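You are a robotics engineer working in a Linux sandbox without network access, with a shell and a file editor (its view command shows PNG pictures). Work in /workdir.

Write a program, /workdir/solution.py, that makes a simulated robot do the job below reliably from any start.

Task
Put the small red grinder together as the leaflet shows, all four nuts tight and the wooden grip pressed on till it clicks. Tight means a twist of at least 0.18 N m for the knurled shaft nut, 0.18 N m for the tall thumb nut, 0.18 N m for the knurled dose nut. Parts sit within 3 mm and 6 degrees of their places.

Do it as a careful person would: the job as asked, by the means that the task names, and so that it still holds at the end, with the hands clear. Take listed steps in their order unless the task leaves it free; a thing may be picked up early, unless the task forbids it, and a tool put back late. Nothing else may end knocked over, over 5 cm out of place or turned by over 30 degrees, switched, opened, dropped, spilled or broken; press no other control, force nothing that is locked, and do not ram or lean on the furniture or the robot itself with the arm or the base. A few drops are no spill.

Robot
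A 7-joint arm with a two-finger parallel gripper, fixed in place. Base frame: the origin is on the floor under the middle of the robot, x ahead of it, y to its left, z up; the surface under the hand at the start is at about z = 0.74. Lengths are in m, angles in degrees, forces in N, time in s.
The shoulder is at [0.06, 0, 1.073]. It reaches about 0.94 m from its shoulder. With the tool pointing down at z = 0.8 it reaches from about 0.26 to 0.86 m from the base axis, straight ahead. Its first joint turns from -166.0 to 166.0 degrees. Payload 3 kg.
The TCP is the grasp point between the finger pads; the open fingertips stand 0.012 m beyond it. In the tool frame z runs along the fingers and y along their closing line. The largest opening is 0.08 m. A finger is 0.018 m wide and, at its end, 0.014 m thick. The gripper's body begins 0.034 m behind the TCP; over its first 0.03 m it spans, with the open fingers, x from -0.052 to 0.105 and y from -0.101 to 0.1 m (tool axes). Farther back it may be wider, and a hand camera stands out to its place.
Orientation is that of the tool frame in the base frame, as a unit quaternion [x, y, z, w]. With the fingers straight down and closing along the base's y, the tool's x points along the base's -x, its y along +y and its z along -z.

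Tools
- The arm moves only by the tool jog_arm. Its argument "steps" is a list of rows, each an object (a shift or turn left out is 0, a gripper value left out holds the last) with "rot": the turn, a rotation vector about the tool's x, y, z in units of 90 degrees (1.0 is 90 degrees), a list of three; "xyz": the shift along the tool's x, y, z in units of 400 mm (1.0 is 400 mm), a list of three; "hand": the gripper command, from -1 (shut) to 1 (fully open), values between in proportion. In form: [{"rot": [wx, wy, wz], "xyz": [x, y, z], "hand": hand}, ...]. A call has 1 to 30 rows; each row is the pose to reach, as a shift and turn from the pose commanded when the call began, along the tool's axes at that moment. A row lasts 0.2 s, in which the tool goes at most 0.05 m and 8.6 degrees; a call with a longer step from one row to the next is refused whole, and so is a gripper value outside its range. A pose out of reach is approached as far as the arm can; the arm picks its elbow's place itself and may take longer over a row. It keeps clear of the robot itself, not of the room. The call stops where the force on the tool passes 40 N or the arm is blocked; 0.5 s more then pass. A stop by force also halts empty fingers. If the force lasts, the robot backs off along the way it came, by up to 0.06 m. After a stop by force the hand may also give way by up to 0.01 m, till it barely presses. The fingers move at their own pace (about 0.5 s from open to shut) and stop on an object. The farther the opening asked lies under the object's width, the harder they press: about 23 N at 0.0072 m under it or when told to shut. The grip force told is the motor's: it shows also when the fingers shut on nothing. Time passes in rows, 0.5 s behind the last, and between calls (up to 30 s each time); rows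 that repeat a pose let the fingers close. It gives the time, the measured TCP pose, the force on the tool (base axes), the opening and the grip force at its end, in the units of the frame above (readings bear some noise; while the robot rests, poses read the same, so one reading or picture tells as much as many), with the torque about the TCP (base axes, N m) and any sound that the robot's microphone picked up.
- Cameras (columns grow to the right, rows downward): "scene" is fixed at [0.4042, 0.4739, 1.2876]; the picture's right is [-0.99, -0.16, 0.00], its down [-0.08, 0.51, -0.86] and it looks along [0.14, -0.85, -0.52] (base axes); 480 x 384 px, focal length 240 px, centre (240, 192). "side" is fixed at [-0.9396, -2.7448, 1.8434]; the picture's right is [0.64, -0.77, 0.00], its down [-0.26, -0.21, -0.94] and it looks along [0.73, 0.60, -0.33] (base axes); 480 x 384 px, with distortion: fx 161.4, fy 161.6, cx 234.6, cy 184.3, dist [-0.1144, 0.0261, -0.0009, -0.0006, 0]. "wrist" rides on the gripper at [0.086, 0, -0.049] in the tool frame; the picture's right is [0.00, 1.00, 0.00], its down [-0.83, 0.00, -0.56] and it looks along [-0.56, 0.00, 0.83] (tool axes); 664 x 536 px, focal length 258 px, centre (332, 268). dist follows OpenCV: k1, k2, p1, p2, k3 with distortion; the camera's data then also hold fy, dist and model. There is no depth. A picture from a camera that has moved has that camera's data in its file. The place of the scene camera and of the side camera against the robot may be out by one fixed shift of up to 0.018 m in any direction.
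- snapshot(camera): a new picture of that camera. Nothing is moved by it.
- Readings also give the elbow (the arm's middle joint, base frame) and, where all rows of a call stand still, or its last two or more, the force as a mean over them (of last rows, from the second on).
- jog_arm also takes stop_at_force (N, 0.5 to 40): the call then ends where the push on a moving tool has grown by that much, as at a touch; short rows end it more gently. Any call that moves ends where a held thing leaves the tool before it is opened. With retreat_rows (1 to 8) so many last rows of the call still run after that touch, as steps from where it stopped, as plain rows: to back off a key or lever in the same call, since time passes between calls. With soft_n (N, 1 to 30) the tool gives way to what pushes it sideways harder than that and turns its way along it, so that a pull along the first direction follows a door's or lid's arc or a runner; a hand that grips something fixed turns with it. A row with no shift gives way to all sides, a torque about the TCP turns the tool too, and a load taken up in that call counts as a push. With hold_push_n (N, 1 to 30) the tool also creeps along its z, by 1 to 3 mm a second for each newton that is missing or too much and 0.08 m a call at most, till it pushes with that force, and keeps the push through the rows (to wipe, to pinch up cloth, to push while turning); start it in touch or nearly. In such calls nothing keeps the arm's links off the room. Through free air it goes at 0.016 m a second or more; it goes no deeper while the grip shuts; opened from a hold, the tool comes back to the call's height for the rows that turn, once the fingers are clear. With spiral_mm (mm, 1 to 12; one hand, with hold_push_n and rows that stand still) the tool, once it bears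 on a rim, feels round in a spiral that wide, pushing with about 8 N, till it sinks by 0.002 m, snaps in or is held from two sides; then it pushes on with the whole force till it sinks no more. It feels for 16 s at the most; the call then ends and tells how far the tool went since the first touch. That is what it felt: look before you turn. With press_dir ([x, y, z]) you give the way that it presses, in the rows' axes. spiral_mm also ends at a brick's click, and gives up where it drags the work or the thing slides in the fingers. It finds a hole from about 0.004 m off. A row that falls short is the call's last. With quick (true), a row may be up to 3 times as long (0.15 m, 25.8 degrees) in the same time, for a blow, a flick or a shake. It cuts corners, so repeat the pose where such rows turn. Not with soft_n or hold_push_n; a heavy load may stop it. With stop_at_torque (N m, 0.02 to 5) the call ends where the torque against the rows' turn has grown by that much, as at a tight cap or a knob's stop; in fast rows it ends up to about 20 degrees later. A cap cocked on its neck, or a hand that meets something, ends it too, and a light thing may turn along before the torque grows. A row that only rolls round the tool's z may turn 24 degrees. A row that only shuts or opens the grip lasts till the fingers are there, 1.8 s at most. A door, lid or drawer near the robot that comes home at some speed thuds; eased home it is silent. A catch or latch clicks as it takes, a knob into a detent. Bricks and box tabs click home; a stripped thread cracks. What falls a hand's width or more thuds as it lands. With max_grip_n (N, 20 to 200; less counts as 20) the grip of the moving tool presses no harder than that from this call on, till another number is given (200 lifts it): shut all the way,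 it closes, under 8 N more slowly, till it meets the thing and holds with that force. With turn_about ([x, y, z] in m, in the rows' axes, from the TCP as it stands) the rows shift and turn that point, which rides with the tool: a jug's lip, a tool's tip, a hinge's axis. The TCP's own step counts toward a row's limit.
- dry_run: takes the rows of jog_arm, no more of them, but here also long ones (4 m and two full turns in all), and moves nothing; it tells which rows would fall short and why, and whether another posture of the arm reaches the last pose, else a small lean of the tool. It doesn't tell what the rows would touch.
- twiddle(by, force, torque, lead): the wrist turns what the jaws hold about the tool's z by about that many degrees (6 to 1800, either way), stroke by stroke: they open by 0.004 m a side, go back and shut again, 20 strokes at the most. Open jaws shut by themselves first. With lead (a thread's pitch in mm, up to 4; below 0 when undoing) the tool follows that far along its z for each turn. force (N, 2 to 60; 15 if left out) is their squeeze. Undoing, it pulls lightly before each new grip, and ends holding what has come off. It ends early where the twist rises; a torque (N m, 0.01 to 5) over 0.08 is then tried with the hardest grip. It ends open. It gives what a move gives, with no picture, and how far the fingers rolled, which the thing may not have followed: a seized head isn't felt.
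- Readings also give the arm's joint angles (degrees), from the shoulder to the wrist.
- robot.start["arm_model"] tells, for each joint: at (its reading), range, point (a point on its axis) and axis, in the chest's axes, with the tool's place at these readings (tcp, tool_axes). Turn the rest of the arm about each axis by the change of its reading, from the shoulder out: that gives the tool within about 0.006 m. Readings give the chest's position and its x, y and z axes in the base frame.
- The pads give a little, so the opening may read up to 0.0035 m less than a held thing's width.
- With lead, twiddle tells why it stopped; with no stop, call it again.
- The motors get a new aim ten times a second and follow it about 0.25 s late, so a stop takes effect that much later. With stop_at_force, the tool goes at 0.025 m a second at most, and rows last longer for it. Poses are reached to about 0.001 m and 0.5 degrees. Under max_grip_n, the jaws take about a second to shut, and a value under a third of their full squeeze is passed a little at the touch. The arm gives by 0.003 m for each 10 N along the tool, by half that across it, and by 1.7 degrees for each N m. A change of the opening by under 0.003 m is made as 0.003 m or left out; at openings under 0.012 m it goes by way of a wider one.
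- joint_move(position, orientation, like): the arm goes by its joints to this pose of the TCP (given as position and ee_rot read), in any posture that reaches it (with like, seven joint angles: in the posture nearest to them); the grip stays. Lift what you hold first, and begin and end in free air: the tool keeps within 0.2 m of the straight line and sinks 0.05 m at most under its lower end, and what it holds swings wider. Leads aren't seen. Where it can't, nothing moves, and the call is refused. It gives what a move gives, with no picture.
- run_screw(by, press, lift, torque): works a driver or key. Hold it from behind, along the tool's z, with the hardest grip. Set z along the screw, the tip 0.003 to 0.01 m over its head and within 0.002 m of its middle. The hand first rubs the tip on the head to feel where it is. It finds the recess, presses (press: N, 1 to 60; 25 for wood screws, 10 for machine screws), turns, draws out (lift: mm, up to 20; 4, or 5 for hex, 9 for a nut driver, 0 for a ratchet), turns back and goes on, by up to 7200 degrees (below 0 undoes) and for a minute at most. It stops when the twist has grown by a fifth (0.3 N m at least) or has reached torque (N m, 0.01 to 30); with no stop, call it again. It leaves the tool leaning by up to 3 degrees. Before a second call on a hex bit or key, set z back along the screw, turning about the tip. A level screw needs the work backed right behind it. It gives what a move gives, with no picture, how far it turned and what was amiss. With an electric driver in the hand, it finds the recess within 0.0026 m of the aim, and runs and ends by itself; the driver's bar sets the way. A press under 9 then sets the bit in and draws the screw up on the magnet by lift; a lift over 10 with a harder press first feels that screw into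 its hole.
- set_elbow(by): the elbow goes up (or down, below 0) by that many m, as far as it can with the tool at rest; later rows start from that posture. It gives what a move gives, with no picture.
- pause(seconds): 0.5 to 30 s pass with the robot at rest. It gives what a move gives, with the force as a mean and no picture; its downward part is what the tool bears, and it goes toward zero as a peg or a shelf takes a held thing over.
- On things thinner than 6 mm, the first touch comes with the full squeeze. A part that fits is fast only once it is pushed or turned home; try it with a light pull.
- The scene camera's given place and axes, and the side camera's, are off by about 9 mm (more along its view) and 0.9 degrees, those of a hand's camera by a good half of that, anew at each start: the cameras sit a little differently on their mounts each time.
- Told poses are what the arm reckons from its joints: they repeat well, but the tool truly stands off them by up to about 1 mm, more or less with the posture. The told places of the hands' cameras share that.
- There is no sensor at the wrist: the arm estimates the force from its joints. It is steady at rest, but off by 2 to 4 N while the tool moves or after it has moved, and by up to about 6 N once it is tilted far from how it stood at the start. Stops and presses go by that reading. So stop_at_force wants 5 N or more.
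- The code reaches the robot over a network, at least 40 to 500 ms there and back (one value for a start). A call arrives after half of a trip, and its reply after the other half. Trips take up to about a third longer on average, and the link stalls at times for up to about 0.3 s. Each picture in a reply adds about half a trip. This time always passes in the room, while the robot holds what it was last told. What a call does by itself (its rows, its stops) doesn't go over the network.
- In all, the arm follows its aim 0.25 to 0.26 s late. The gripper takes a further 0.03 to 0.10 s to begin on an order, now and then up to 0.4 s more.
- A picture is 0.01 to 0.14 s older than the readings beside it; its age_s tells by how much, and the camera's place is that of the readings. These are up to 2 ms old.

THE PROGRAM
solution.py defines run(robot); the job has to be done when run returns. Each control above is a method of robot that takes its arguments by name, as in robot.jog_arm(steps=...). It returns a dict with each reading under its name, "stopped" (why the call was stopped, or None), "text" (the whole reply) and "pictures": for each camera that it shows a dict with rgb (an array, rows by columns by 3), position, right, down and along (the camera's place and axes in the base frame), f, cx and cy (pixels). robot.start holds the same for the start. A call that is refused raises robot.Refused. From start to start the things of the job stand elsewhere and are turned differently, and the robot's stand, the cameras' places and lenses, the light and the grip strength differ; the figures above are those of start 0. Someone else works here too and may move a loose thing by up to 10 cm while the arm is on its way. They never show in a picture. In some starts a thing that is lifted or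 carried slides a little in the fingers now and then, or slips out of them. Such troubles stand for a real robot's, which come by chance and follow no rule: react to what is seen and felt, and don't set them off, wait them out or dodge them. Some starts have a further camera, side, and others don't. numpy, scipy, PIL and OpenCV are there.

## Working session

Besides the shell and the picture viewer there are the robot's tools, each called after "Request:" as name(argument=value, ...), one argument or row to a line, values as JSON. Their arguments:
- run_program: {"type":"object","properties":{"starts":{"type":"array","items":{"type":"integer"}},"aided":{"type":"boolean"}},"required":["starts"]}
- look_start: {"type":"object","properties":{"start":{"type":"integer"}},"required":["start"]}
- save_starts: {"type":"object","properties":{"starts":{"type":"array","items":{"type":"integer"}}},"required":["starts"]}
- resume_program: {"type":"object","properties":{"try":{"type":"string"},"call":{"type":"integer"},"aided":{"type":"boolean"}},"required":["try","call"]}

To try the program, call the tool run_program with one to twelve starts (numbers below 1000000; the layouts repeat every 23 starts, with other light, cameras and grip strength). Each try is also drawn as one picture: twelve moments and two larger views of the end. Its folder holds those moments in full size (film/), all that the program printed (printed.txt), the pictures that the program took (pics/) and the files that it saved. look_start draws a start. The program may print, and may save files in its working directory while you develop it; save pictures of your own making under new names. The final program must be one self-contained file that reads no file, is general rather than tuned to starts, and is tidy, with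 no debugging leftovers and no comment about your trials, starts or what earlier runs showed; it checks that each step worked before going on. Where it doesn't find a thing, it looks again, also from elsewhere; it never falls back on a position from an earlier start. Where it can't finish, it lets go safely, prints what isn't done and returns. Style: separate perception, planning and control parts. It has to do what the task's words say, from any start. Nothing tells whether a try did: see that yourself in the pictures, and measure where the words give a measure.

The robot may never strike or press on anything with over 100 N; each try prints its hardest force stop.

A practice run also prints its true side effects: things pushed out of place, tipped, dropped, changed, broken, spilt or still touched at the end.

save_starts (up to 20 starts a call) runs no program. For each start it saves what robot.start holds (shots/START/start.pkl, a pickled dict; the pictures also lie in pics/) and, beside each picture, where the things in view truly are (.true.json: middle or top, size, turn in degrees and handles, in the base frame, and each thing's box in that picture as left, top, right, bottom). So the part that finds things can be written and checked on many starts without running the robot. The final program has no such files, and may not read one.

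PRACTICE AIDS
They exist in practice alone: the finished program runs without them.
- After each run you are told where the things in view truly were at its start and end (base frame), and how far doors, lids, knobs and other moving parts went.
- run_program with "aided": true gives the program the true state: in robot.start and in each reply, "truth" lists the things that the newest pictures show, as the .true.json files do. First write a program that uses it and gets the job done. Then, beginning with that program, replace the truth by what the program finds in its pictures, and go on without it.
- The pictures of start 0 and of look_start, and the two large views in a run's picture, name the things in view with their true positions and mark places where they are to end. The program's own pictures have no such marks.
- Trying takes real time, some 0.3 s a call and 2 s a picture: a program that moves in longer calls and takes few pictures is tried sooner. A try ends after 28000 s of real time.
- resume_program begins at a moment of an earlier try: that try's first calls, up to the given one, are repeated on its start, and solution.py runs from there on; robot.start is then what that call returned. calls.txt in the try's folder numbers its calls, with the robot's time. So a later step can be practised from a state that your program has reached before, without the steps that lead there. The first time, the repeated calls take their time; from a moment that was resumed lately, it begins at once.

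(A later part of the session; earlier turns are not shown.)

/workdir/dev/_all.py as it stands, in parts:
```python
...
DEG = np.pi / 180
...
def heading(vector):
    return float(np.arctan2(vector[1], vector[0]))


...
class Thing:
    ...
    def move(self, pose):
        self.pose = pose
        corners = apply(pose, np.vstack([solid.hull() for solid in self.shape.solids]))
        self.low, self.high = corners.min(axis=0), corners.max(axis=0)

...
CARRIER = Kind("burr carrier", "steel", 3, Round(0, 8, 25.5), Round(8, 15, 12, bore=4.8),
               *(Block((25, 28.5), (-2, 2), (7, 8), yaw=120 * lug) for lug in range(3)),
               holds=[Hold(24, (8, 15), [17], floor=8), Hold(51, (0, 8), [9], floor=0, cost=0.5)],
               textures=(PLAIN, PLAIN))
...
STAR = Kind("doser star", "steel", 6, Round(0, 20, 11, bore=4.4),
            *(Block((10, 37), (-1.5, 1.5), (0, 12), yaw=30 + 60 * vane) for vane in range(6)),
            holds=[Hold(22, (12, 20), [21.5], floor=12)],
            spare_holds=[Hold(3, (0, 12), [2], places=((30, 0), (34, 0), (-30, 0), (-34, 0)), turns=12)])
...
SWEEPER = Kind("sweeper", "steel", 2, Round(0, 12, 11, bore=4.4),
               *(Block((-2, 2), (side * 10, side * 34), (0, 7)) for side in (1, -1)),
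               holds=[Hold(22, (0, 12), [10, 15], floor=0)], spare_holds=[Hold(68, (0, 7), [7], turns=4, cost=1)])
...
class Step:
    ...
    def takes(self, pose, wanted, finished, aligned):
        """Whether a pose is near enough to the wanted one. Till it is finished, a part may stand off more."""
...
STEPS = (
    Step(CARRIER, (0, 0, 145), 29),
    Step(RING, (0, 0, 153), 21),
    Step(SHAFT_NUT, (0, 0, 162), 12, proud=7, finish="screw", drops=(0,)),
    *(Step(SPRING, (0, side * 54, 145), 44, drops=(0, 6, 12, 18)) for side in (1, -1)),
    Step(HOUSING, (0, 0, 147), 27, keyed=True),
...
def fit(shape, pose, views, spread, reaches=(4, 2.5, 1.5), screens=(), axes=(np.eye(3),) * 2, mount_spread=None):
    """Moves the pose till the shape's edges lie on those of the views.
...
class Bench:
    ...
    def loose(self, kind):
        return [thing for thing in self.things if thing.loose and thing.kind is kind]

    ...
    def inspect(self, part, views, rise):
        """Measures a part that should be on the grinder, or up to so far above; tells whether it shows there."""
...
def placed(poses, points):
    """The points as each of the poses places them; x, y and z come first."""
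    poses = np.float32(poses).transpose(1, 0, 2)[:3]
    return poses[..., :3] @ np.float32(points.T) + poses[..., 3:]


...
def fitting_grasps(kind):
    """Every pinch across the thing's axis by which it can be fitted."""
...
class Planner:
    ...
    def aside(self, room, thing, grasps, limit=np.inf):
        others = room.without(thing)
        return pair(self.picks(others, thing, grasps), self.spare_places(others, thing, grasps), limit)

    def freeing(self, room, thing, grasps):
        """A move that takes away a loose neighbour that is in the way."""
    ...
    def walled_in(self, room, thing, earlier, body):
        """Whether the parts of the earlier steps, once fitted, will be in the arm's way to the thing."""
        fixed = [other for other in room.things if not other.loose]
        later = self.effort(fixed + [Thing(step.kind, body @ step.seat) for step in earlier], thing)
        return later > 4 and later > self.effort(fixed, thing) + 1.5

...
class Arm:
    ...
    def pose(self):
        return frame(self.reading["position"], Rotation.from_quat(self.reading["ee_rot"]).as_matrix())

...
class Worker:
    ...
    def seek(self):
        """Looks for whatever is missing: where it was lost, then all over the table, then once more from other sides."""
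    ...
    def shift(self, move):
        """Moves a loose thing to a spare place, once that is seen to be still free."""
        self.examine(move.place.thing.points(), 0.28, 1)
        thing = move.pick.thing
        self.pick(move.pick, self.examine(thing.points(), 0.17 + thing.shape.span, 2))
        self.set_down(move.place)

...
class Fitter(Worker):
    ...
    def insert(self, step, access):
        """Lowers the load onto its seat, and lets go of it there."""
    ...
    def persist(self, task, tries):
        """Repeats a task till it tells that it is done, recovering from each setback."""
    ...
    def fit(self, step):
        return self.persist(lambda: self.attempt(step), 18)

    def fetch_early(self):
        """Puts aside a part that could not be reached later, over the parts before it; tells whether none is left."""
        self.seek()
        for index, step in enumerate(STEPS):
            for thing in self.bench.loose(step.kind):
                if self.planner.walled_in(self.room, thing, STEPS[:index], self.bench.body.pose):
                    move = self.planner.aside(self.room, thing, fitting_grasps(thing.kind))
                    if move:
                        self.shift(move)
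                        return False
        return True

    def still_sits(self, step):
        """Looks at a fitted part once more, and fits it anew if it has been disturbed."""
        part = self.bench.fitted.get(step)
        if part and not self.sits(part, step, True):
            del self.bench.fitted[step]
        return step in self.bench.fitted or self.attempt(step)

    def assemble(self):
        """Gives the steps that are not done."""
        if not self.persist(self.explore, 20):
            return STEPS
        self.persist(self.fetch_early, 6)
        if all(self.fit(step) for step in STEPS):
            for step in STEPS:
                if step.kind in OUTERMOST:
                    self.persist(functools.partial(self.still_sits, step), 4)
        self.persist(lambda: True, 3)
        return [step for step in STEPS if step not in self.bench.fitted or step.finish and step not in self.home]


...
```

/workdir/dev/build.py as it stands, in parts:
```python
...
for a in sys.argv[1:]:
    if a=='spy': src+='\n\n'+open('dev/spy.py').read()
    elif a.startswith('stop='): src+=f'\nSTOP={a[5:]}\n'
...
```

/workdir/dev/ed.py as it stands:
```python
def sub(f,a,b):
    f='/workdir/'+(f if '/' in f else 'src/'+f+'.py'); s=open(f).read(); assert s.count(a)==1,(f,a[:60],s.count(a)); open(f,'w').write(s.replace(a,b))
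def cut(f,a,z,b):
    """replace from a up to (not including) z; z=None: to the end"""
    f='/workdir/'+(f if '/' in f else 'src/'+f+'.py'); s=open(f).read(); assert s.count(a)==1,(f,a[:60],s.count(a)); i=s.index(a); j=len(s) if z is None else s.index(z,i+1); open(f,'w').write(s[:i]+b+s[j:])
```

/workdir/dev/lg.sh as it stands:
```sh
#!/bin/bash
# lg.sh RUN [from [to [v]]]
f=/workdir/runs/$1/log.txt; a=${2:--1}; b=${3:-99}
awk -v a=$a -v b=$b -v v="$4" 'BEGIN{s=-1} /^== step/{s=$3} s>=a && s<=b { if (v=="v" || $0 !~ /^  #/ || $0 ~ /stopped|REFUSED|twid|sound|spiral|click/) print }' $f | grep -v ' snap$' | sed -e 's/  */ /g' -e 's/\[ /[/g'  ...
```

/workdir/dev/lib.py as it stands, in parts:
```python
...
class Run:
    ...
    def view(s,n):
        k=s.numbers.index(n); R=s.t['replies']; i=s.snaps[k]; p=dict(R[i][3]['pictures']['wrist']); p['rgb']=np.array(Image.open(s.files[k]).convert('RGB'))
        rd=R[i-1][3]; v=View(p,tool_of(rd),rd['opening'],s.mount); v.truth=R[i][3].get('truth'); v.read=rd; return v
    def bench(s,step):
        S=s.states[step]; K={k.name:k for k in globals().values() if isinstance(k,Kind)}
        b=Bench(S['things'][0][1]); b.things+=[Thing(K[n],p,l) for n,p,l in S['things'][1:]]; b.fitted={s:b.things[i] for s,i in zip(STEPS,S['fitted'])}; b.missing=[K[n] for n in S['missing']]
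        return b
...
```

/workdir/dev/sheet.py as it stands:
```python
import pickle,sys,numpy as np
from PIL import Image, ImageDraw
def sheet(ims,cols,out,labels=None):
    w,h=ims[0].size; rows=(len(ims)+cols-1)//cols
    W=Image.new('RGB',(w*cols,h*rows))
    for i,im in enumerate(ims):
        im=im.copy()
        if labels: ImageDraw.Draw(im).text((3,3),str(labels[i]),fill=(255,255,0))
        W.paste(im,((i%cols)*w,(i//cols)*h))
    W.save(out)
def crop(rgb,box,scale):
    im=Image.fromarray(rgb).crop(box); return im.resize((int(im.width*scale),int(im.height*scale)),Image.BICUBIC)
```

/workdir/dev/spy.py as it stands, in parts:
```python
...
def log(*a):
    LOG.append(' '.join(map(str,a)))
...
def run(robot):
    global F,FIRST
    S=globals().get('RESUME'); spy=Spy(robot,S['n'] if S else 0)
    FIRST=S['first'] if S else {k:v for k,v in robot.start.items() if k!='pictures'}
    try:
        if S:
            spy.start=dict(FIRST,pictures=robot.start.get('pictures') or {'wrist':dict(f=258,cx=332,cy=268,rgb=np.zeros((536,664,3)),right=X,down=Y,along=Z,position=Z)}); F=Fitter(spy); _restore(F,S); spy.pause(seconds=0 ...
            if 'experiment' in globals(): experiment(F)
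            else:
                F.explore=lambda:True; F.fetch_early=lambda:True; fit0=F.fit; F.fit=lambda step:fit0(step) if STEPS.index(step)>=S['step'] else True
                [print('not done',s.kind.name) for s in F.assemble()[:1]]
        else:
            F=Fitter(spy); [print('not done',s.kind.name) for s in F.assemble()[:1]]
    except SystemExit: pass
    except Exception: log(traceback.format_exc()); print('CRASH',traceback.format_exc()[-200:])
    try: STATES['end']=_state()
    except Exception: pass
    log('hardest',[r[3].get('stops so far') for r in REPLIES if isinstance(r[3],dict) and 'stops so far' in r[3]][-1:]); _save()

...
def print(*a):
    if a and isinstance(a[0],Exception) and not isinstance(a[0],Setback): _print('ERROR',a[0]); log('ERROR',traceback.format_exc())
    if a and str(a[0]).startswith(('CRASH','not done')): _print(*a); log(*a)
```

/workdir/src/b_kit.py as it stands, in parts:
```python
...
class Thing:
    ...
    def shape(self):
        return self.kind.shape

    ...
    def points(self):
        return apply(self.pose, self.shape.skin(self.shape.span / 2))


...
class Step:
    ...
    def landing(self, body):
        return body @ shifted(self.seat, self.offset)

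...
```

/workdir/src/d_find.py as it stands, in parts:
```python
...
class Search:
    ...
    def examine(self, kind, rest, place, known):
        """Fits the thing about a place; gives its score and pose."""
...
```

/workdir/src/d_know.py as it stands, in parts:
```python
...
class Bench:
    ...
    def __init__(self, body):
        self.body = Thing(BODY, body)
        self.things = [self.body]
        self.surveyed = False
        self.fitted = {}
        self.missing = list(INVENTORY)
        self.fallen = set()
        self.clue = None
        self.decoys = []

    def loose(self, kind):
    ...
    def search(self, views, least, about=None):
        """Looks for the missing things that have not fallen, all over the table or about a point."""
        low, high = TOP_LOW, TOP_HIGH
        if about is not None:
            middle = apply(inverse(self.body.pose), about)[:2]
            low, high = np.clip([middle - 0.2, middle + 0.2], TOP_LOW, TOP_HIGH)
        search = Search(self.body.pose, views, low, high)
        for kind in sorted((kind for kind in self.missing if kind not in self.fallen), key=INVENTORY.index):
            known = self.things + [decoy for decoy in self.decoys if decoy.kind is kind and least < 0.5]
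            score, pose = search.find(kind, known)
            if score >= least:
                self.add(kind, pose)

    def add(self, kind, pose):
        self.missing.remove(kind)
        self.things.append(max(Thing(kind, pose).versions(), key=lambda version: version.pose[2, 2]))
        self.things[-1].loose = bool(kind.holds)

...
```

```bash
cd /workdir && cat > dev/t_insp.py <<'E'
from lib import *
import _all
N={'burr carrier':(CARRIER,0,'burr carrier',-90),'doser star':(STAR,8,'doser star',-90),'sweeper':(SWEEPER,10,'doser sweeper',-90)}
ms=_all.mean_support; last=[0]
def spy(*a,**k):
    r=ms(*a,**k)
    if len(a)==4: last.append(r)
    return r
_all.mean_support=spy
for name,(kind,step,tn,off) in N.items():
  out=[];T=0
  for run in sorted(r[5:] for r in glob.glob('runs/022_*')+glob.glob('runs/018_*') if '117' not in r):
    R=Run(run); L=open(f'runs/{run}/log.txt').read().split('\n')
    if step not in R.states: continue
    i0=[i for i,l in enumerate(L) if l.startswith(f'== step {step} ')][0]
    i1=[i for i,l in enumerate(L) if i>i0 and l.startswith(f' inspect {name}')]
    if not i1: continue
    sn=[int(l.split('#')[1].split()[0]) for l in L[i0:i1[0]] if l.endswith('snap')][-2:]
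    b=R.bench(step); th=b.loose(kind)[0]; vs=[R.view(n) for n in sn]; t=[t for t in vs[1].truth if t['name']==tn]
    if not t: continue
    th.loose=False; th.move(b.body.pose@STEPS[step].seat); del last[:]
    f=360/kind.folds; err=lambda p:round((heading(p[:3,0])/DEG-t[0]['yaw']-off+f/2)%f-f/2)
    e0=err(th.pose); t0=time.time(); ok=b.inspect(th,vs,STEPS[step].entry); T=time.time()-t0
    out.append(f'{run[-3:]}:{e0}>{err(th.pose)}(s{max(last):.2f},{"ok" if STEPS[step].takes(th.pose,b.body.pose@STEPS[step].seat,True,True) else "NO"})')
  print(name,f'{T:.1f}s',*out,flush=True)
E
python3 dev/t_insp.py
```

```text
burr carrier 0.4s 100:-60>1(s0.51,NO) 101:1>0(s0.55,ok) 102:58>0(s0.57,NO) 103:1>0(s0.57,ok) t92:0>-1(s0.53,ok) t93:0>0(s0.57,ok) t94:1>-1(s0.50,ok) t95:-22>1(s0.44,NO) t96:-55>-10(s0.53,NO) t97:-10>-1(s0.39,NO) t98:-2>-2(s0.45,ok) t99:1>0(s0.62,ok) 115:1>-1(s0.55,ok) 116:-47>1(s0.45,NO) 118:1>0(s0.53,ok) 119:59>-11(s0.50,NO) 120:-1>-1(s0.56,ok) 121:-1>-1(s0.59,ok) 122:-56>0(s0.61,NO) 123:34>0(s0.57,NO) 124:1>-1(s0.56,ok) 125:-59>0(s0.55,NO) 126:0>-1(s0.52,ok)
doser star 0.8s 100:0>0(s0.62,ok) 101:0>0(s0.59,ok) 102:0>0(s0.63,ok) 103:-1>0(s0.59,ok) t92:-1>0(s0.61,ok) t93:0>0(s0.63,ok) t94:-1>-1(s0.60,ok) t95:1>1(s0.57,ok) t96:2>0(s0.57,ok) t97:-1>0(s0.54,ok) t98:-12>-1(s0.48,NO) t99:0>0(s0.63,ok) 115:1>0(s0.61,ok) 116:1>0(s0.60,ok) 118:0>1(s0.60,ok) 119:0>0(s0.60,ok) 120:-1>0(s0.62,ok) 121:0>0(s0.60,ok) 122:0>0(s0.63,ok) 123:0>0(s0.64,ok) 124:-13>-1(s0.65,NO) 125:0>0(s0.61,ok) 126:0>0(s0.57,ok)
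sweeper 0.8s 100:0>0(s0.71,ok) 101:1>1(s0.71,ok) 102:0>0(s0.72,ok) 103:2>1(s0.74,ok) t92:-1>-1(s0.69,ok) t93:1>0(s0.75,ok) t94:-1>-1(s0.69,ok) t95:0>0(s0.68,ok) t96:1>-1(s0.71,ok) t97:0>1(s0.73,ok) t99:0>1(s0.76,ok) 115:0>-1(s0.71,ok) 116:1>0(s0.67,ok) 118:-1>0(s0.70,ok) 119:1>0(s0.72,ok) 120:0>0(s0.73,ok) 121:0>0(s0.73,ok) 122:-1>0(s0.76,ok) 123:0>-1(s0.70,ok) 125:-5>0(s0.70,ok) 126:0>0(s0.74,ok)
```

```bash
cd /workdir && W=190 dev/lg.sh 022_start121 6 7 | grep -v '#' | head -40; W=190 dev/lg.sh 022_start121 17 17 | head; cat dev/t_early.py; grep -h "search 0.3.*found \['" runs/02[2]_*/log.txt runs/018_*/log.txt | cut -c1-150
```

```text
== step 6 thumb nut (call 458)
 plan 4s thumb nut ASIDE 4.4 [c3.8 lean12 w26 o35 t90 at[173.4 -139.2 13.3] q[31 32 -12 131 -21 15 39]] -> [c0.2 lean8 w26 o39 t90 at[92. -388. 13.] q[37 52 -2 89 -5 33 40]]
 confirm thumb nut True s0.96 n3 d[-0.5 0.1 0.5] r[-0. 0.2 -0.1] TRUTH off[-0.4 0.3 -0.3] tilt90 yaw-449
 grip thumb nut s0.81 n400 o24.4 d[-0.1 0.2 -0.2] r[0. 0. 0.] TRUTH off[-0.3 0.7 -0.5] tilt90 yaw-337
 track s0.94 TRUTH off[-0.1 0.3 -0.3] tilt90 yaw-360
 plan 0s thumb nut direct 6.4 [c0.7 lean23 w26 o39 t90 at[92. -385.4 12.3] q[30 70 3 50 9 79 28]] -> [c5.2 lean68 w26 o39 t0 at[0. 54. 199.] q[-24 59 10 56 44 108 -128]]
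 confirm thumb nut True s1.03 n3 d[-0.4 -0. 0.6] r[0. -0.2 0.] TRUTH off[0. 0. -0.3] tilt90 yaw-360
 grip thumb nut s0.68 n502 o23.5 d[-0.1 0.1 0.1] r[0. 0.1 -0.] TRUTH off[0.1 0.2 -0.1] tilt90 yaw-360
 track s0.97 TRUTH off[-0.5 -0.1 -0.5] tilt0 yaw-318
 inspect thumb nut s0.72 d[-0.1 -0.4 0.5] r[0.1 0.1 0.] 
 inspect thumb nut s0.76 d[-0.1 -0.3 -0.] r[0.2 0.3 0.] 
== step 7 thumb nut (call 539)
 confirm thumb nut False s0.18 n2 d[0. 0. 0.] r[0. 0. 0.] 
 search 0.5 0s found [] missing ['thumb nut']
 SETBACK something is not where it was
 search 0.5 1s found [] missing ['thumb nut']
 match s0.59 (array([225. , -418.9, 18.6]), 't133', 'TRUTH off[-5.3 6.9 3.4] tilt138 yaw-354')
 match s0.21 (array([211.4, -391.1, 19.6]), 't58', 'TRUTH off[8.3 -20.8 2.4] tilt138 yaw-354')
 match s0.51 (array([234.6, -430.8, 13.2]), 't106', 'TRUTH off[-14.9 18.8 8.8] tilt138 yaw-354')
 match s0.25 (array([245.6, -447.9, 10.6]), 't74', 'TRUTH off[-25.9 35.9 11.4] tilt138 yaw-354')
 suspects thumb nut 3s ['[225 -419 19]t133', '[235 -431 13]t106', '[246 -448 11]t74']
 match s0.83 (array([219.9, -411.8, 22.4]), 't137', 'TRUTH off[-0.2 -0.1 -0.4] tilt138 yaw-354')
 search 0.3 0s found [] missing []
 plan 4s thumb nut ASIDE 3.0 [c0.3 lean18 w16 o29 t137 at[219.8 -411.8 22.4] q[32 39 13 116 17 12 -45]] -> [c1.1 lean30 w16 o29 t90 at[76. -384. 13.] q[58 53 -24 103 -20 6 -115]]
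 confirm thumb nut True s0.87 n3 d[-0. -0. -0.] r[-0.3 -0. -0.] TRUTH off[-0.3 -0.2 -0.4] tilt138 yaw-354
 grip thumb nut s0.70 n471 o14.5 d[0. 0.1 0.] r[0. -0.1 -0.] TRUTH off[-0.5 -0.1 -0.4] tilt137 yaw-354
 track s0.92 TRUTH off[-1.3 0. 0.3] tilt90 yaw-179
 plan 0s thumb nut direct 6.9 [c0.4 lean16 w26 o39 t91 at[75.6 -385.7 12.5] q[31 67 2 57 6 70 -151]] -> [c6.5 lean75 w26 o39 t0 at[0. -54. 199.] q[32 50 -12 77 -56 95 -51]]
 confirm thumb nut True s1.02 n3 d[0.5 -0.1 0.4] r[-0. 0.1 0.1] TRUTH off[-0.9 0.5 -0.2] tilt90 yaw-180
 grip thumb nut s0.57 n269 o23.5 d[-0.1 0.1 -0.2] r[0. -0.1 0.] TRUTH off[-1. 0.6 -0.5] tilt90 yaw-180
 track s0.66 TRUTH off[-0.6 1.5 0.7] tilt0 yaw-203
 body d[-0.8 -0.9 -0.5] r[-0.2 0.1 0.1]
 inspect thumb nut s0.75 d[0.2 -0.2 0.7] r[0.1 0.2 0.] TRUTH off[-0.4 0.8 -0.7] tilt0 yaw-203
 inspect thumb nut s0.76 d[0.1 -0.3 -0.1] r[0.1 0.2 -0.] TRUTH off[-0.3 0.8 0.1] tilt0 yaw-199
== step 17 large lid (call 975)
 plan 6s None
 SETBACK the hand cannot get at the large lid
 search 0.5 0s found [] missing ['large lid']
 suspects large lid 10s ['[-143 33 14]t0']
 match s0.99 (array([-142. , 33.2, 15.1]), 't0', 'TRUTH off[-0.4 1. -0.1] tilt0 yaw-166')
 search 0.3 0s found [] missing []
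 plan 6s None
 SETBACK the hand cannot get at the large lid
 search 0.5 0s found [] missing ['large lid']
from lib import *
for run in sys.argv[1:]:
    R=Run(run); b=R.bench(0); P=Planner(R.chain()); room=Room(b.things); fixed=[t for t in b.things if not t.loose]
    for i,step in enumerate(STEPS):
        for th in b.loose(step.kind):
            later=P.effort(fixed+[Thing(s.kind,R.body@s.seat) for s in STEPS[:i]],th)
            if later>3.5:
                mv=P.aside(room,th,fitting_grasps(th.kind))
                print(run,th.kind.name,(apply(inverse(R.body),th.middle)*1000).round(),f'later {later:.1f} now {P.effort(fixed,th):.1f}',P.walled_in(room,th,STEPS[:i],R.body),mv and round(mv.pick.cost,1),flush=True)
 search 0.3 1s found ['spring[ -29 -125    9]', 'spring[ 187 -390    5]'] missing []
 search 0.3 2s found ['thumb nut[ 272 -284   13]'] missing []
 search 0.3 2s found ['thumb nut[-123 -231   15]'] missing []
 search 0.3 2s found ['burr ring[ 207 -454    5]', 'thumb nut[-79  17  10]'] missing []
 search 0.3 11s found ['ring stand[ -30 -200    8]'] missing []
 search 0.3 1s found ['burr carrier[-135 -316    7]'] missing []
 search 0.3 4s found ['doser star[ 234 -121   11]', 'spring[ 187 -385   10]', 'spring[ -31 -124    6]'] missing ['thumb nut']
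 search 0.3 2s found ['thumb nut[ -71 -144   18]'] missing []
 search 0.3 2s found ['thumb nut[ 129 -410   12]'] missing ['shaft nut']
 search 0.3 4s found ['rack[ 211 -246   10]', 'wooden grip[ 101 -269   14]', 'spring[ 155 -344   10]'] missing ['thumb nut']
```

```bash
cd /workdir && python3 - <<'E'
import sys; sys.path.insert(0,'dev')
from ed import *
sub('d_know','''        self.decoys = []
''','''        self.doubtful = []
        self.decoys = []
''')
sub('d_know','''                self.add(kind, pose)

''','''                self.add(kind, pose)
                self.doubtful += self.things[-1:] * bool(score < 0.5 and kind.holds)

''')
cut('i_job','    def fetch_early(self):','    def still_sits','''    def take_stock(self):
        """Looks for what the survey has missed, and closely at what it showed only faintly."""
        self.seek()
        while self.bench.doubtful:
            thing = self.bench.doubtful.pop()
            if thing in self.bench.things:
                self.examine(thing.points(), 0.17 + thing.shape.span, 2)
        return True

    def fetch_early(self):
        """Puts aside a part that could not be reached later, over the parts before it; tells whether none is left."""
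        for index, step in enumerate(STEPS):
            for thing in self.bench.loose(step.kind):
                if self.planner.walled_in(self.room, thing, STEPS[:index], self.bench.body.pose):
                    wishes = self.room, thing, fitting_grasps(thing.kind)
                    move = self.planner.aside(*wishes) or self.planner.freeing(*wishes)
                    if move:
                        self.shift(move)
                        return False
        return True

''')
sub('i_job','''        self.persist(self.fetch_early, 6)
''','''        self.persist(self.take_stock, 5)
        self.persist(self.fetch_early, 10)
''')
sub('dev/spy.py',"F.explore=lambda:True; F.fetch_early=lambda:True;","F.explore=lambda:True; F.fetch_early=lambda:True; F.take_stock=lambda:True;")
E
grep -n "aligned" src/*.py; python3 dev/build.py spy resume=022_start124:8; cat dev/build.py
```

```text
src/b_kit.py:251:    def takes(self, pose, wanted, finished, aligned):
src/b_kit.py:259:                and abs(swing[2]) * bool(self.kind.folds) * aligned < most)
src/i_job.py:47:        bench, aligned = self.bench, step.keyed or step not in self.tried
src/i_job.py:56:            if shows and step.takes(part.pose, pose, finished, aligned):
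resume call 409
2865 lines
"""build.py [spy] [stop=N] [resume=RUN:STEP] [extra.py]"""
import sys,glob,pickle,base64
src=''.join(open(f).read() for f in sorted(glob.glob('src/*.py')))
for a in sys.argv[1:]:
    if a=='spy': src+='\n\n'+open('dev/spy.py').read()
    elif a.startswith('stop='): src+=f'\nSTOP={a[5:]}\n'
    elif a.startswith('resume='):
        run,step=a[7:].split(':'); S=pickle.load(open(f'runs/{run}/trace.pkl','rb'))['states'][step if step=='end' else int(step)]; S['step']=99 if step=='end' else int(step)
        src+=f'\nimport base64\nRESUME=pickle.loads(base64.b64decode({base64.b64encode(pickle.dumps(S))!r}))\n'; print('resume call',S['n'])
    else: src+='\n\n'+open(a).read()
compile(src,'solution.py','exec')
open('solution.py','w').write(src); print(len(src.splitlines()),'lines')
```

```bash
cd /workdir && python3 dev/build.py spy resume=022_start124:8 stop=10
```

```text
resume call 409
2867 lines
```

Request:
resume_program(
  try="022_start124",
  call=409,
  aided=true,
)

```text
start 124: the program ran to its end; ended at 1354 s after 66 calls; force stops 0; side effects: none; picture: runs/023_start124/film.png
truly, at the start (base frame, m): burr carrier middle [0.257, 0.364, 0.747], turned 60.0 degrees; burr ring middle [0.418, 0.581, 0.744], turned 33.0 degrees; burr housing middle [0.436, 0.738, 0.765], turned -88.0 degrees; amber hopper middle [0.466, 0.399, 0.789], turned -61.0 degrees; finger guard middle [0.622, 0.688, 0.778], turned -61.0 degrees; large hopper lid middle [0.478, 0.08, 0.755], turned -1.0 degrees; doser star middle [0.639, 0.228, 0.75], turned 170.0 degrees; dose plate middle [0.388, -0.041, 0.747], turned 172.0 degrees; doser sweeper middle [0.545, 0.173, 0.746], turned -169.0 degrees; doser glass middle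 [0.528, -0.143, 0.779], turned 27.0 degrees; small doser lid middle [0.332, -0.2, 0.755], turned -142.0 degrees; grounds tray middle [0.3, 0.106, 0.748], turned -89.0 degrees; knurled shaft nut middle [0.279, 0.736, 0.747], turned 1.0 degrees; tall thumb nut middle [0.211, 0.196, 0.753], turned 177.0 degrees; tall thumb nut middle [0.217, 0.455, 0.753], turned 73.0 degrees; knurled dose nut middle [0.458, -0.053, 0.749], turned 13.0 degrees
truly, at the end (base frame, m): burr carrier middle [0.473, 0.27, 0.892], turned -91.0 degrees; burr ring middle [0.474, 0.27, 0.897], turned -27.0 degrees; coil spring middle [0.475, 0.215, 0.896], turned 150.0 degrees; coil spring middle [0.475, 0.324, 0.896], turned 174.0 degrees; burr housing middle [0.475, 0.27, 0.912], turned -90.0 degrees; amber hopper middle [0.466, 0.399, 0.789], turned -61.0 degrees; finger guard middle [0.622, 0.688, 0.778], turned -61.0 degrees; large hopper lid middle [0.478, 0.08, 0.755], turned -1.0 degrees; doser star middle [0.363, 0.269, 0.85], turned -30.0 degrees; dose plate middle [0.364, 0.27, 0.867], turned -39.0 degrees; doser glass middle [0.528, -0.143, 0.779], turned 27.0 degrees; small doser lid middle [0.332, -0.2, 0.755], turned -142.0 degrees; grounds tray middle [0.3, 0.106, 0.748], turned -89.0 degrees; knurled shaft nut middle [0.475, 0.27, 0.909], turned -25.0 degrees; tall thumb nut middle [0.475, 0.216, 0.932], turned -42.0 degrees; tall thumb nut middle [0.475, 0.324, 0.932], turned 23.0 degrees
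```

```bash
cd /workdir && W=190 dev/lg.sh 023_start124 | head -40
```

```text
== step 8 doser star (call 410) 87MB
 plan 1s doser star direct 7.9 [c3.4 lean15 w22 o35 t0 at[-164.4 39.9 10.2] q[17 44 3 98 10 49 32]] -> [c3.5 lean15 w22 o35 t0 at[112. 0. 114.] q[44 0 0 154 -33 28 -67]]
 posture [17 41 3 99 10 52 32] planned [17 44 3 98 10 49 32] crowding [6.9 2.1]
 confirm doser star True s0.72 n3 d[-0.1 0.1 0.2] r[0. -0.1 0.] TRUTH off[0.2 1.3 -0.5] tilt0 yaw-100
 grip doser star s0.69 n691 o20.3 d[0. 0.4 0.3] r[0. -0. -0.4] TRUTH off[0.2 1.7 -0.2] tilt0 yaw-100
 track s0.83 TRUTH off[0.1 0.2 -0.2] tilt1 yaw-300
 inspect doser star s0.66 d[-0.1 0.5 -0.2] r[-0.3 0.4 0.4] TRUTH off[0. 2.3 0.2] tilt0 yaw-300
== step 9 dose plate (call 443) 200MB
 confirm large lid True s1.03 n2 d[2.7 -2.6 0.2] r[-0.5 -0.3 0.] TRUTH off[1.8 0.5 0.3] tilt0 yaw-271
 plan 1s dose plate direct 2.7 [c1.1 lean15 w22 o35 t0 at[84. 311.8 6.8] q[-6 17 -1 156 -4 22 -3]] -> [c1.3 lean15 w22 o35 t0 at[112. 0. 127.] q[43 -2 0 156 -34 26 -76]]
 confirm dose plate True s1.16 n3 d[-0.1 0.1 0.2] r[-0.1 -0.1 0.] TRUTH off[0.4 0.6 0.2] tilt0 yaw-98
 grip dose plate s0.74 n441 o21.3 d[0. 0.3 -0.1] r[-0. -0.1 -0.] TRUTH off[0.4 1.1 0.1] tilt0 yaw-98
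 track s0.88 TRUTH off[-0.9 0.2 -0.3] tilt0 yaw-308
 #466 [22, 6] t1338 [112.2 0.8 138.5] l15 F[-1.6 1.3 0.6] o21.3 g32 q[25 -2 18 156 -33 26 -77] stopped in row 22 (force)
 inspect dose plate s0.71 d[-0.7 -0. 0.1] r[-0.2 0.1 0.] TRUTH off[-0.3 1.8 -0.1] tilt0 yaw-309
== step 10 sweeper (call 475) 223MB
hardest []
```

```bash
cd /workdir && W=150 dev/lg.sh 022_start124 8 8 v | grep -n -m1 -B14 "inspect doser" 
```

```text
12- #423 [1] t1252 [-165. 40.3 51.] l15 F[-1.4 0.7 0.4] o34.7 g0 q[18 41 2 100 10 51 32]
13- #424 [8, 6.0] t1254 [-165.1 40.7 28.1] l15 F[-1.7 -0.4 -0.6] o34.7 g0 q[18 44 2 99 11 49 32]
14- #425 [1] h0 t1255 [-165.1 40.7 28.2] l15 F[-1.4 -0.2 -0.7] o20.3 g32 q[18 44 2 99 11 49 32]
15- grip doser star s0.69 n845 o20.3 d[0. 0.3 0.3] r[0.1 -0. -0.4] TRUTH off[0.1 1.6 -0.5] tilt0 yaw-100
16- #428 [7, 12] t1259 [-164.7 40.7 53.1] l15 F[-0.9 -0.7 1.] o20.3 g32 q[18 41 2 100 10 51 32]
17- #429 [30] t1266 [113. 0.7 224.1] l15 F[-0.1 1.1 -1.5] o20.3 g31 q[31 -16 16 154 -16 42 -81]
18- #430 [1] t1266 [112.8 0.9 196.2] l15 F[-1. 0.7 -0.2] o20.3 g32 q[30 -11 16 154 -19 37 -79]
19- track s0.81 TRUTH off[-0.4 0.2 -0.9] tilt0 yaw-300
20- #433 [1] t1269 [112.7 0.7 188.4] l15 F[-2.3 0.5 -2.2] o20.3 g32 q[29 -10 17 154 -21 36 -77]
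21- #434 [29, 6] t1275 [111.9 0.7 132.2] l15 F[-1.7 1.2 -0.9] o19.6 g32 q[26 0 17 154 -33 28 -66]
22- #435 [1] h35 t1276 [112. 0.7 132.2] l15 F[-1.7 1.3 -0.7] o35.3 g0 q[26 0 17 154 -33 29 -66]
23- #436 [6, 12] t1278 [112.3 0.5 154.1] l15 F[-0.9 0.5 -1.2] o35.3 g0 q[27 -4 17 155 -27 31 -71]
24- #437 [16] t1282 [108.6 2.4 217.9] l12 F[-0.7 1.3 -1.3] o35.3 g0 q[23 -9 19 144 -1 55 -17]
25- #440 [15] t1288 [150.2 -25.5 207.2] l12 F[-1.4 0.2 -0.1] o35.3 g0 q[15 -17 38 155 -3 39 94]
26: inspect doser star s0.37 d[0.4 -0. -1.5] r[-1.8 -1.5 9.1] TRUTH off[-0.2 1.5 1.5] tilt0 yaw-287
```

```bash
cd /workdir && cat > dev/x_star.py <<'E'
RESUME['n']=436
def experiment(F):
    F.arm.aim=F.arm.pose; step=STEPS[8]; th=F.bench.loose(STAR)[0]; th.loose=False; th.move(step.landing(F.bench.body.pose)); F.placed[step]=th
    log('RESULT',F.fit(step))
E
python3 dev/build.py spy resume=022_start124:8 dev/x_star.py; sed -n 430,440p runs/022_start124/calls.txt | cut -c1-100
```

```text
resume call 409
2871 lines
430 1266.4 s jog_arm
431 1267.6 s pause
432 1267.7 s snapshot
433 1269.0 s jog_arm
434 1275.4 s jog_arm
435 1276.5 s jog_arm
436 1278.5 s jog_arm
437 1282.5 s jog_arm
438 1283.6 s pause
439 1283.7 s snapshot
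440 1287.5 s jog_arm
```

Request:
resume_program(
  try="022_start124",
  call=436,
  aided=true,
)

```text
start 124: the program ran to its end; ended at 1367 s after 48 calls; force stops 0; side effects: none; picture: runs/024_start124/film.png
truly, at the start (base frame, m): burr carrier middle [0.257, 0.364, 0.747], turned 60.0 degrees; burr ring middle [0.418, 0.581, 0.744], turned 33.0 degrees; burr housing middle [0.436, 0.738, 0.765], turned -88.0 degrees; amber hopper middle [0.466, 0.399, 0.789], turned -61.0 degrees; finger guard middle [0.622, 0.688, 0.778], turned -61.0 degrees; large hopper lid middle [0.478, 0.08, 0.755], turned -1.0 degrees; doser star middle [0.639, 0.228, 0.75], turned 170.0 degrees; dose plate middle [0.388, -0.041, 0.747], turned 172.0 degrees; doser sweeper middle [0.545, 0.173, 0.746], turned -169.0 degrees; doser glass middle [0.528, -0.143, 0.779], turned 27.0 degrees; small doser lid middle [0.332, -0.2, 0.755], turned -142.0 degrees; grounds tray middle [0.3, 0.106, 0.748], turned -89.0 degrees; knurled shaft nut middle [0.279, 0.736, 0.747], turned 1.0 degrees; tall thumb nut middle [0.211, 0.196, 0.753], turned 177.0 degrees; tall thumb nut middle [0.217, 0.455, 0.753], turned 73.0 degrees; knurled dose nut middle [0.458, -0.053, 0.749], turned 13.0 degrees
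truly, at the end (base frame, m): coil spring middle [0.475, 0.215, 0.896], turned 150.0 degrees; coil spring middle [0.475, 0.324, 0.896], turned 174.0 degrees; burr housing middle [0.475, 0.27, 0.912], turned -90.0 degrees; amber hopper middle [0.466, 0.399, 0.789], turned -61.0 degrees; finger guard middle [0.622, 0.688, 0.778], turned -61.0 degrees; large hopper lid middle [0.478, 0.08, 0.755], turned -1.0 degrees; doser star middle [0.363, 0.271, 0.85], turned -30.0 degrees; dose plate middle [0.388, -0.041, 0.747], turned 172.0 degrees; doser glass middle [0.528, -0.143, 0.779], turned 27.0 degrees; small doser lid middle [0.332, -0.2, 0.755], turned -142.0 degrees; grounds tray middle [0.3, 0.106, 0.748], turned -89.0 degrees; knurled shaft nut middle [0.475, 0.27, 0.909], turned -25.0 degrees; tall thumb nut middle [0.475, 0.216, 0.932], turned -42.0 degrees; tall thumb nut middle [0.475, 0.324, 0.932], turned 23.0 degrees; knurled dose nut middle [0.458, -0.053, 0.749], turned 13.0 degrees; wooden lever grip middle [0.61, 0.484, 0.751], turned 101.0 degrees
```

```bash
cd /workdir && W=190 dev/lg.sh 024_start124 | head -40
```

```text
== step 8 doser star (call 437) 86MB
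 inspect doser star s0.62 d[0.1 -0.1 -0.1] r[-0.4 0.6 12.9] TRUTH off[-0.2 1.8 0.1] tilt0 yaw-287
 inspect doser star s0.62 d[0.1 0. -0.3] r[0. 0. 12.9] TRUTH off[-0.2 1.8 0.3] tilt0 yaw-287
 SETBACK the doser star does not sit right
 confirm hopper True s0.83 n2 d[3.3 0.2 0.6] r[0.3 -0.1 -0.] TRUTH off[0.6 -0. -0.3] tilt0 yaw-331
 inspect doser star s0.62 d[-0. 0.1 -0.] r[-0.1 0.2 0.1] TRUTH off[-0.2 1.7 0.3] tilt0 yaw-287
 plan 0s doser star direct 6.3 [c2.5 lean30 w22 o35 t0 at[112.1 0.1 109.7] q[51 3 -2 149 -48 42 -42]] -> [c2.7 lean30 w22 o35 t0 at[112. 0. 110.] q[52 5 -2 146 -39 48 -38]]
 inspect doser star s0.64 d[0.1 -0.2 -0.1] r[-0.3 -0.4 -0.1] TRUTH off[-0.2 1.8 0.4] tilt0 yaw-287
 inspect doser star s0.62 d[0.1 0.2 0.3] r[-0.1 0.2 0.2] TRUTH off[-0.4 1.6 0.1] tilt0 yaw-287
 confirm doser star True s0.83 n3 d[-0.1 -0.2 0.3] r[0.1 -0.2 0.2] TRUTH off[-0.4 1.6 0.1] tilt0 yaw-287
 grip doser star s0.56 n656 o19.6 d[0.4 0.2 0.4] r[-4.9 0.1 8.7] TRUTH off[-1.2 1. 0.2] tilt0 yaw-297
 track s0.72 TRUTH off[-1.2 1.5 0.2] tilt0 yaw-300
 track s0.73 TRUTH off[-1.3 0.6 0.6] tilt1 yaw-300
 #476 [2, 6] t1354 [114. -1.4 127.8] l30 F[-2. 2. -0.8] o19.6 g32 q[28 4 22 148 -47 44 -40] stopped in row 2 (force)
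 inspect doser star s0.63 d[-0.2 -0.6 0.] r[-0. 1. 0.2] TRUTH off[0. 1.4 -0.] tilt0 yaw-300
RESULT True
hardest []
```

```bash
cd /workdir && python3 dev/build.py spy; free -m
```

```text
2862 lines
               total        used        free      shared  buff/cache   available
Mem:            3984         290        3754          13         127        3694
Swap:              0           0           0
```

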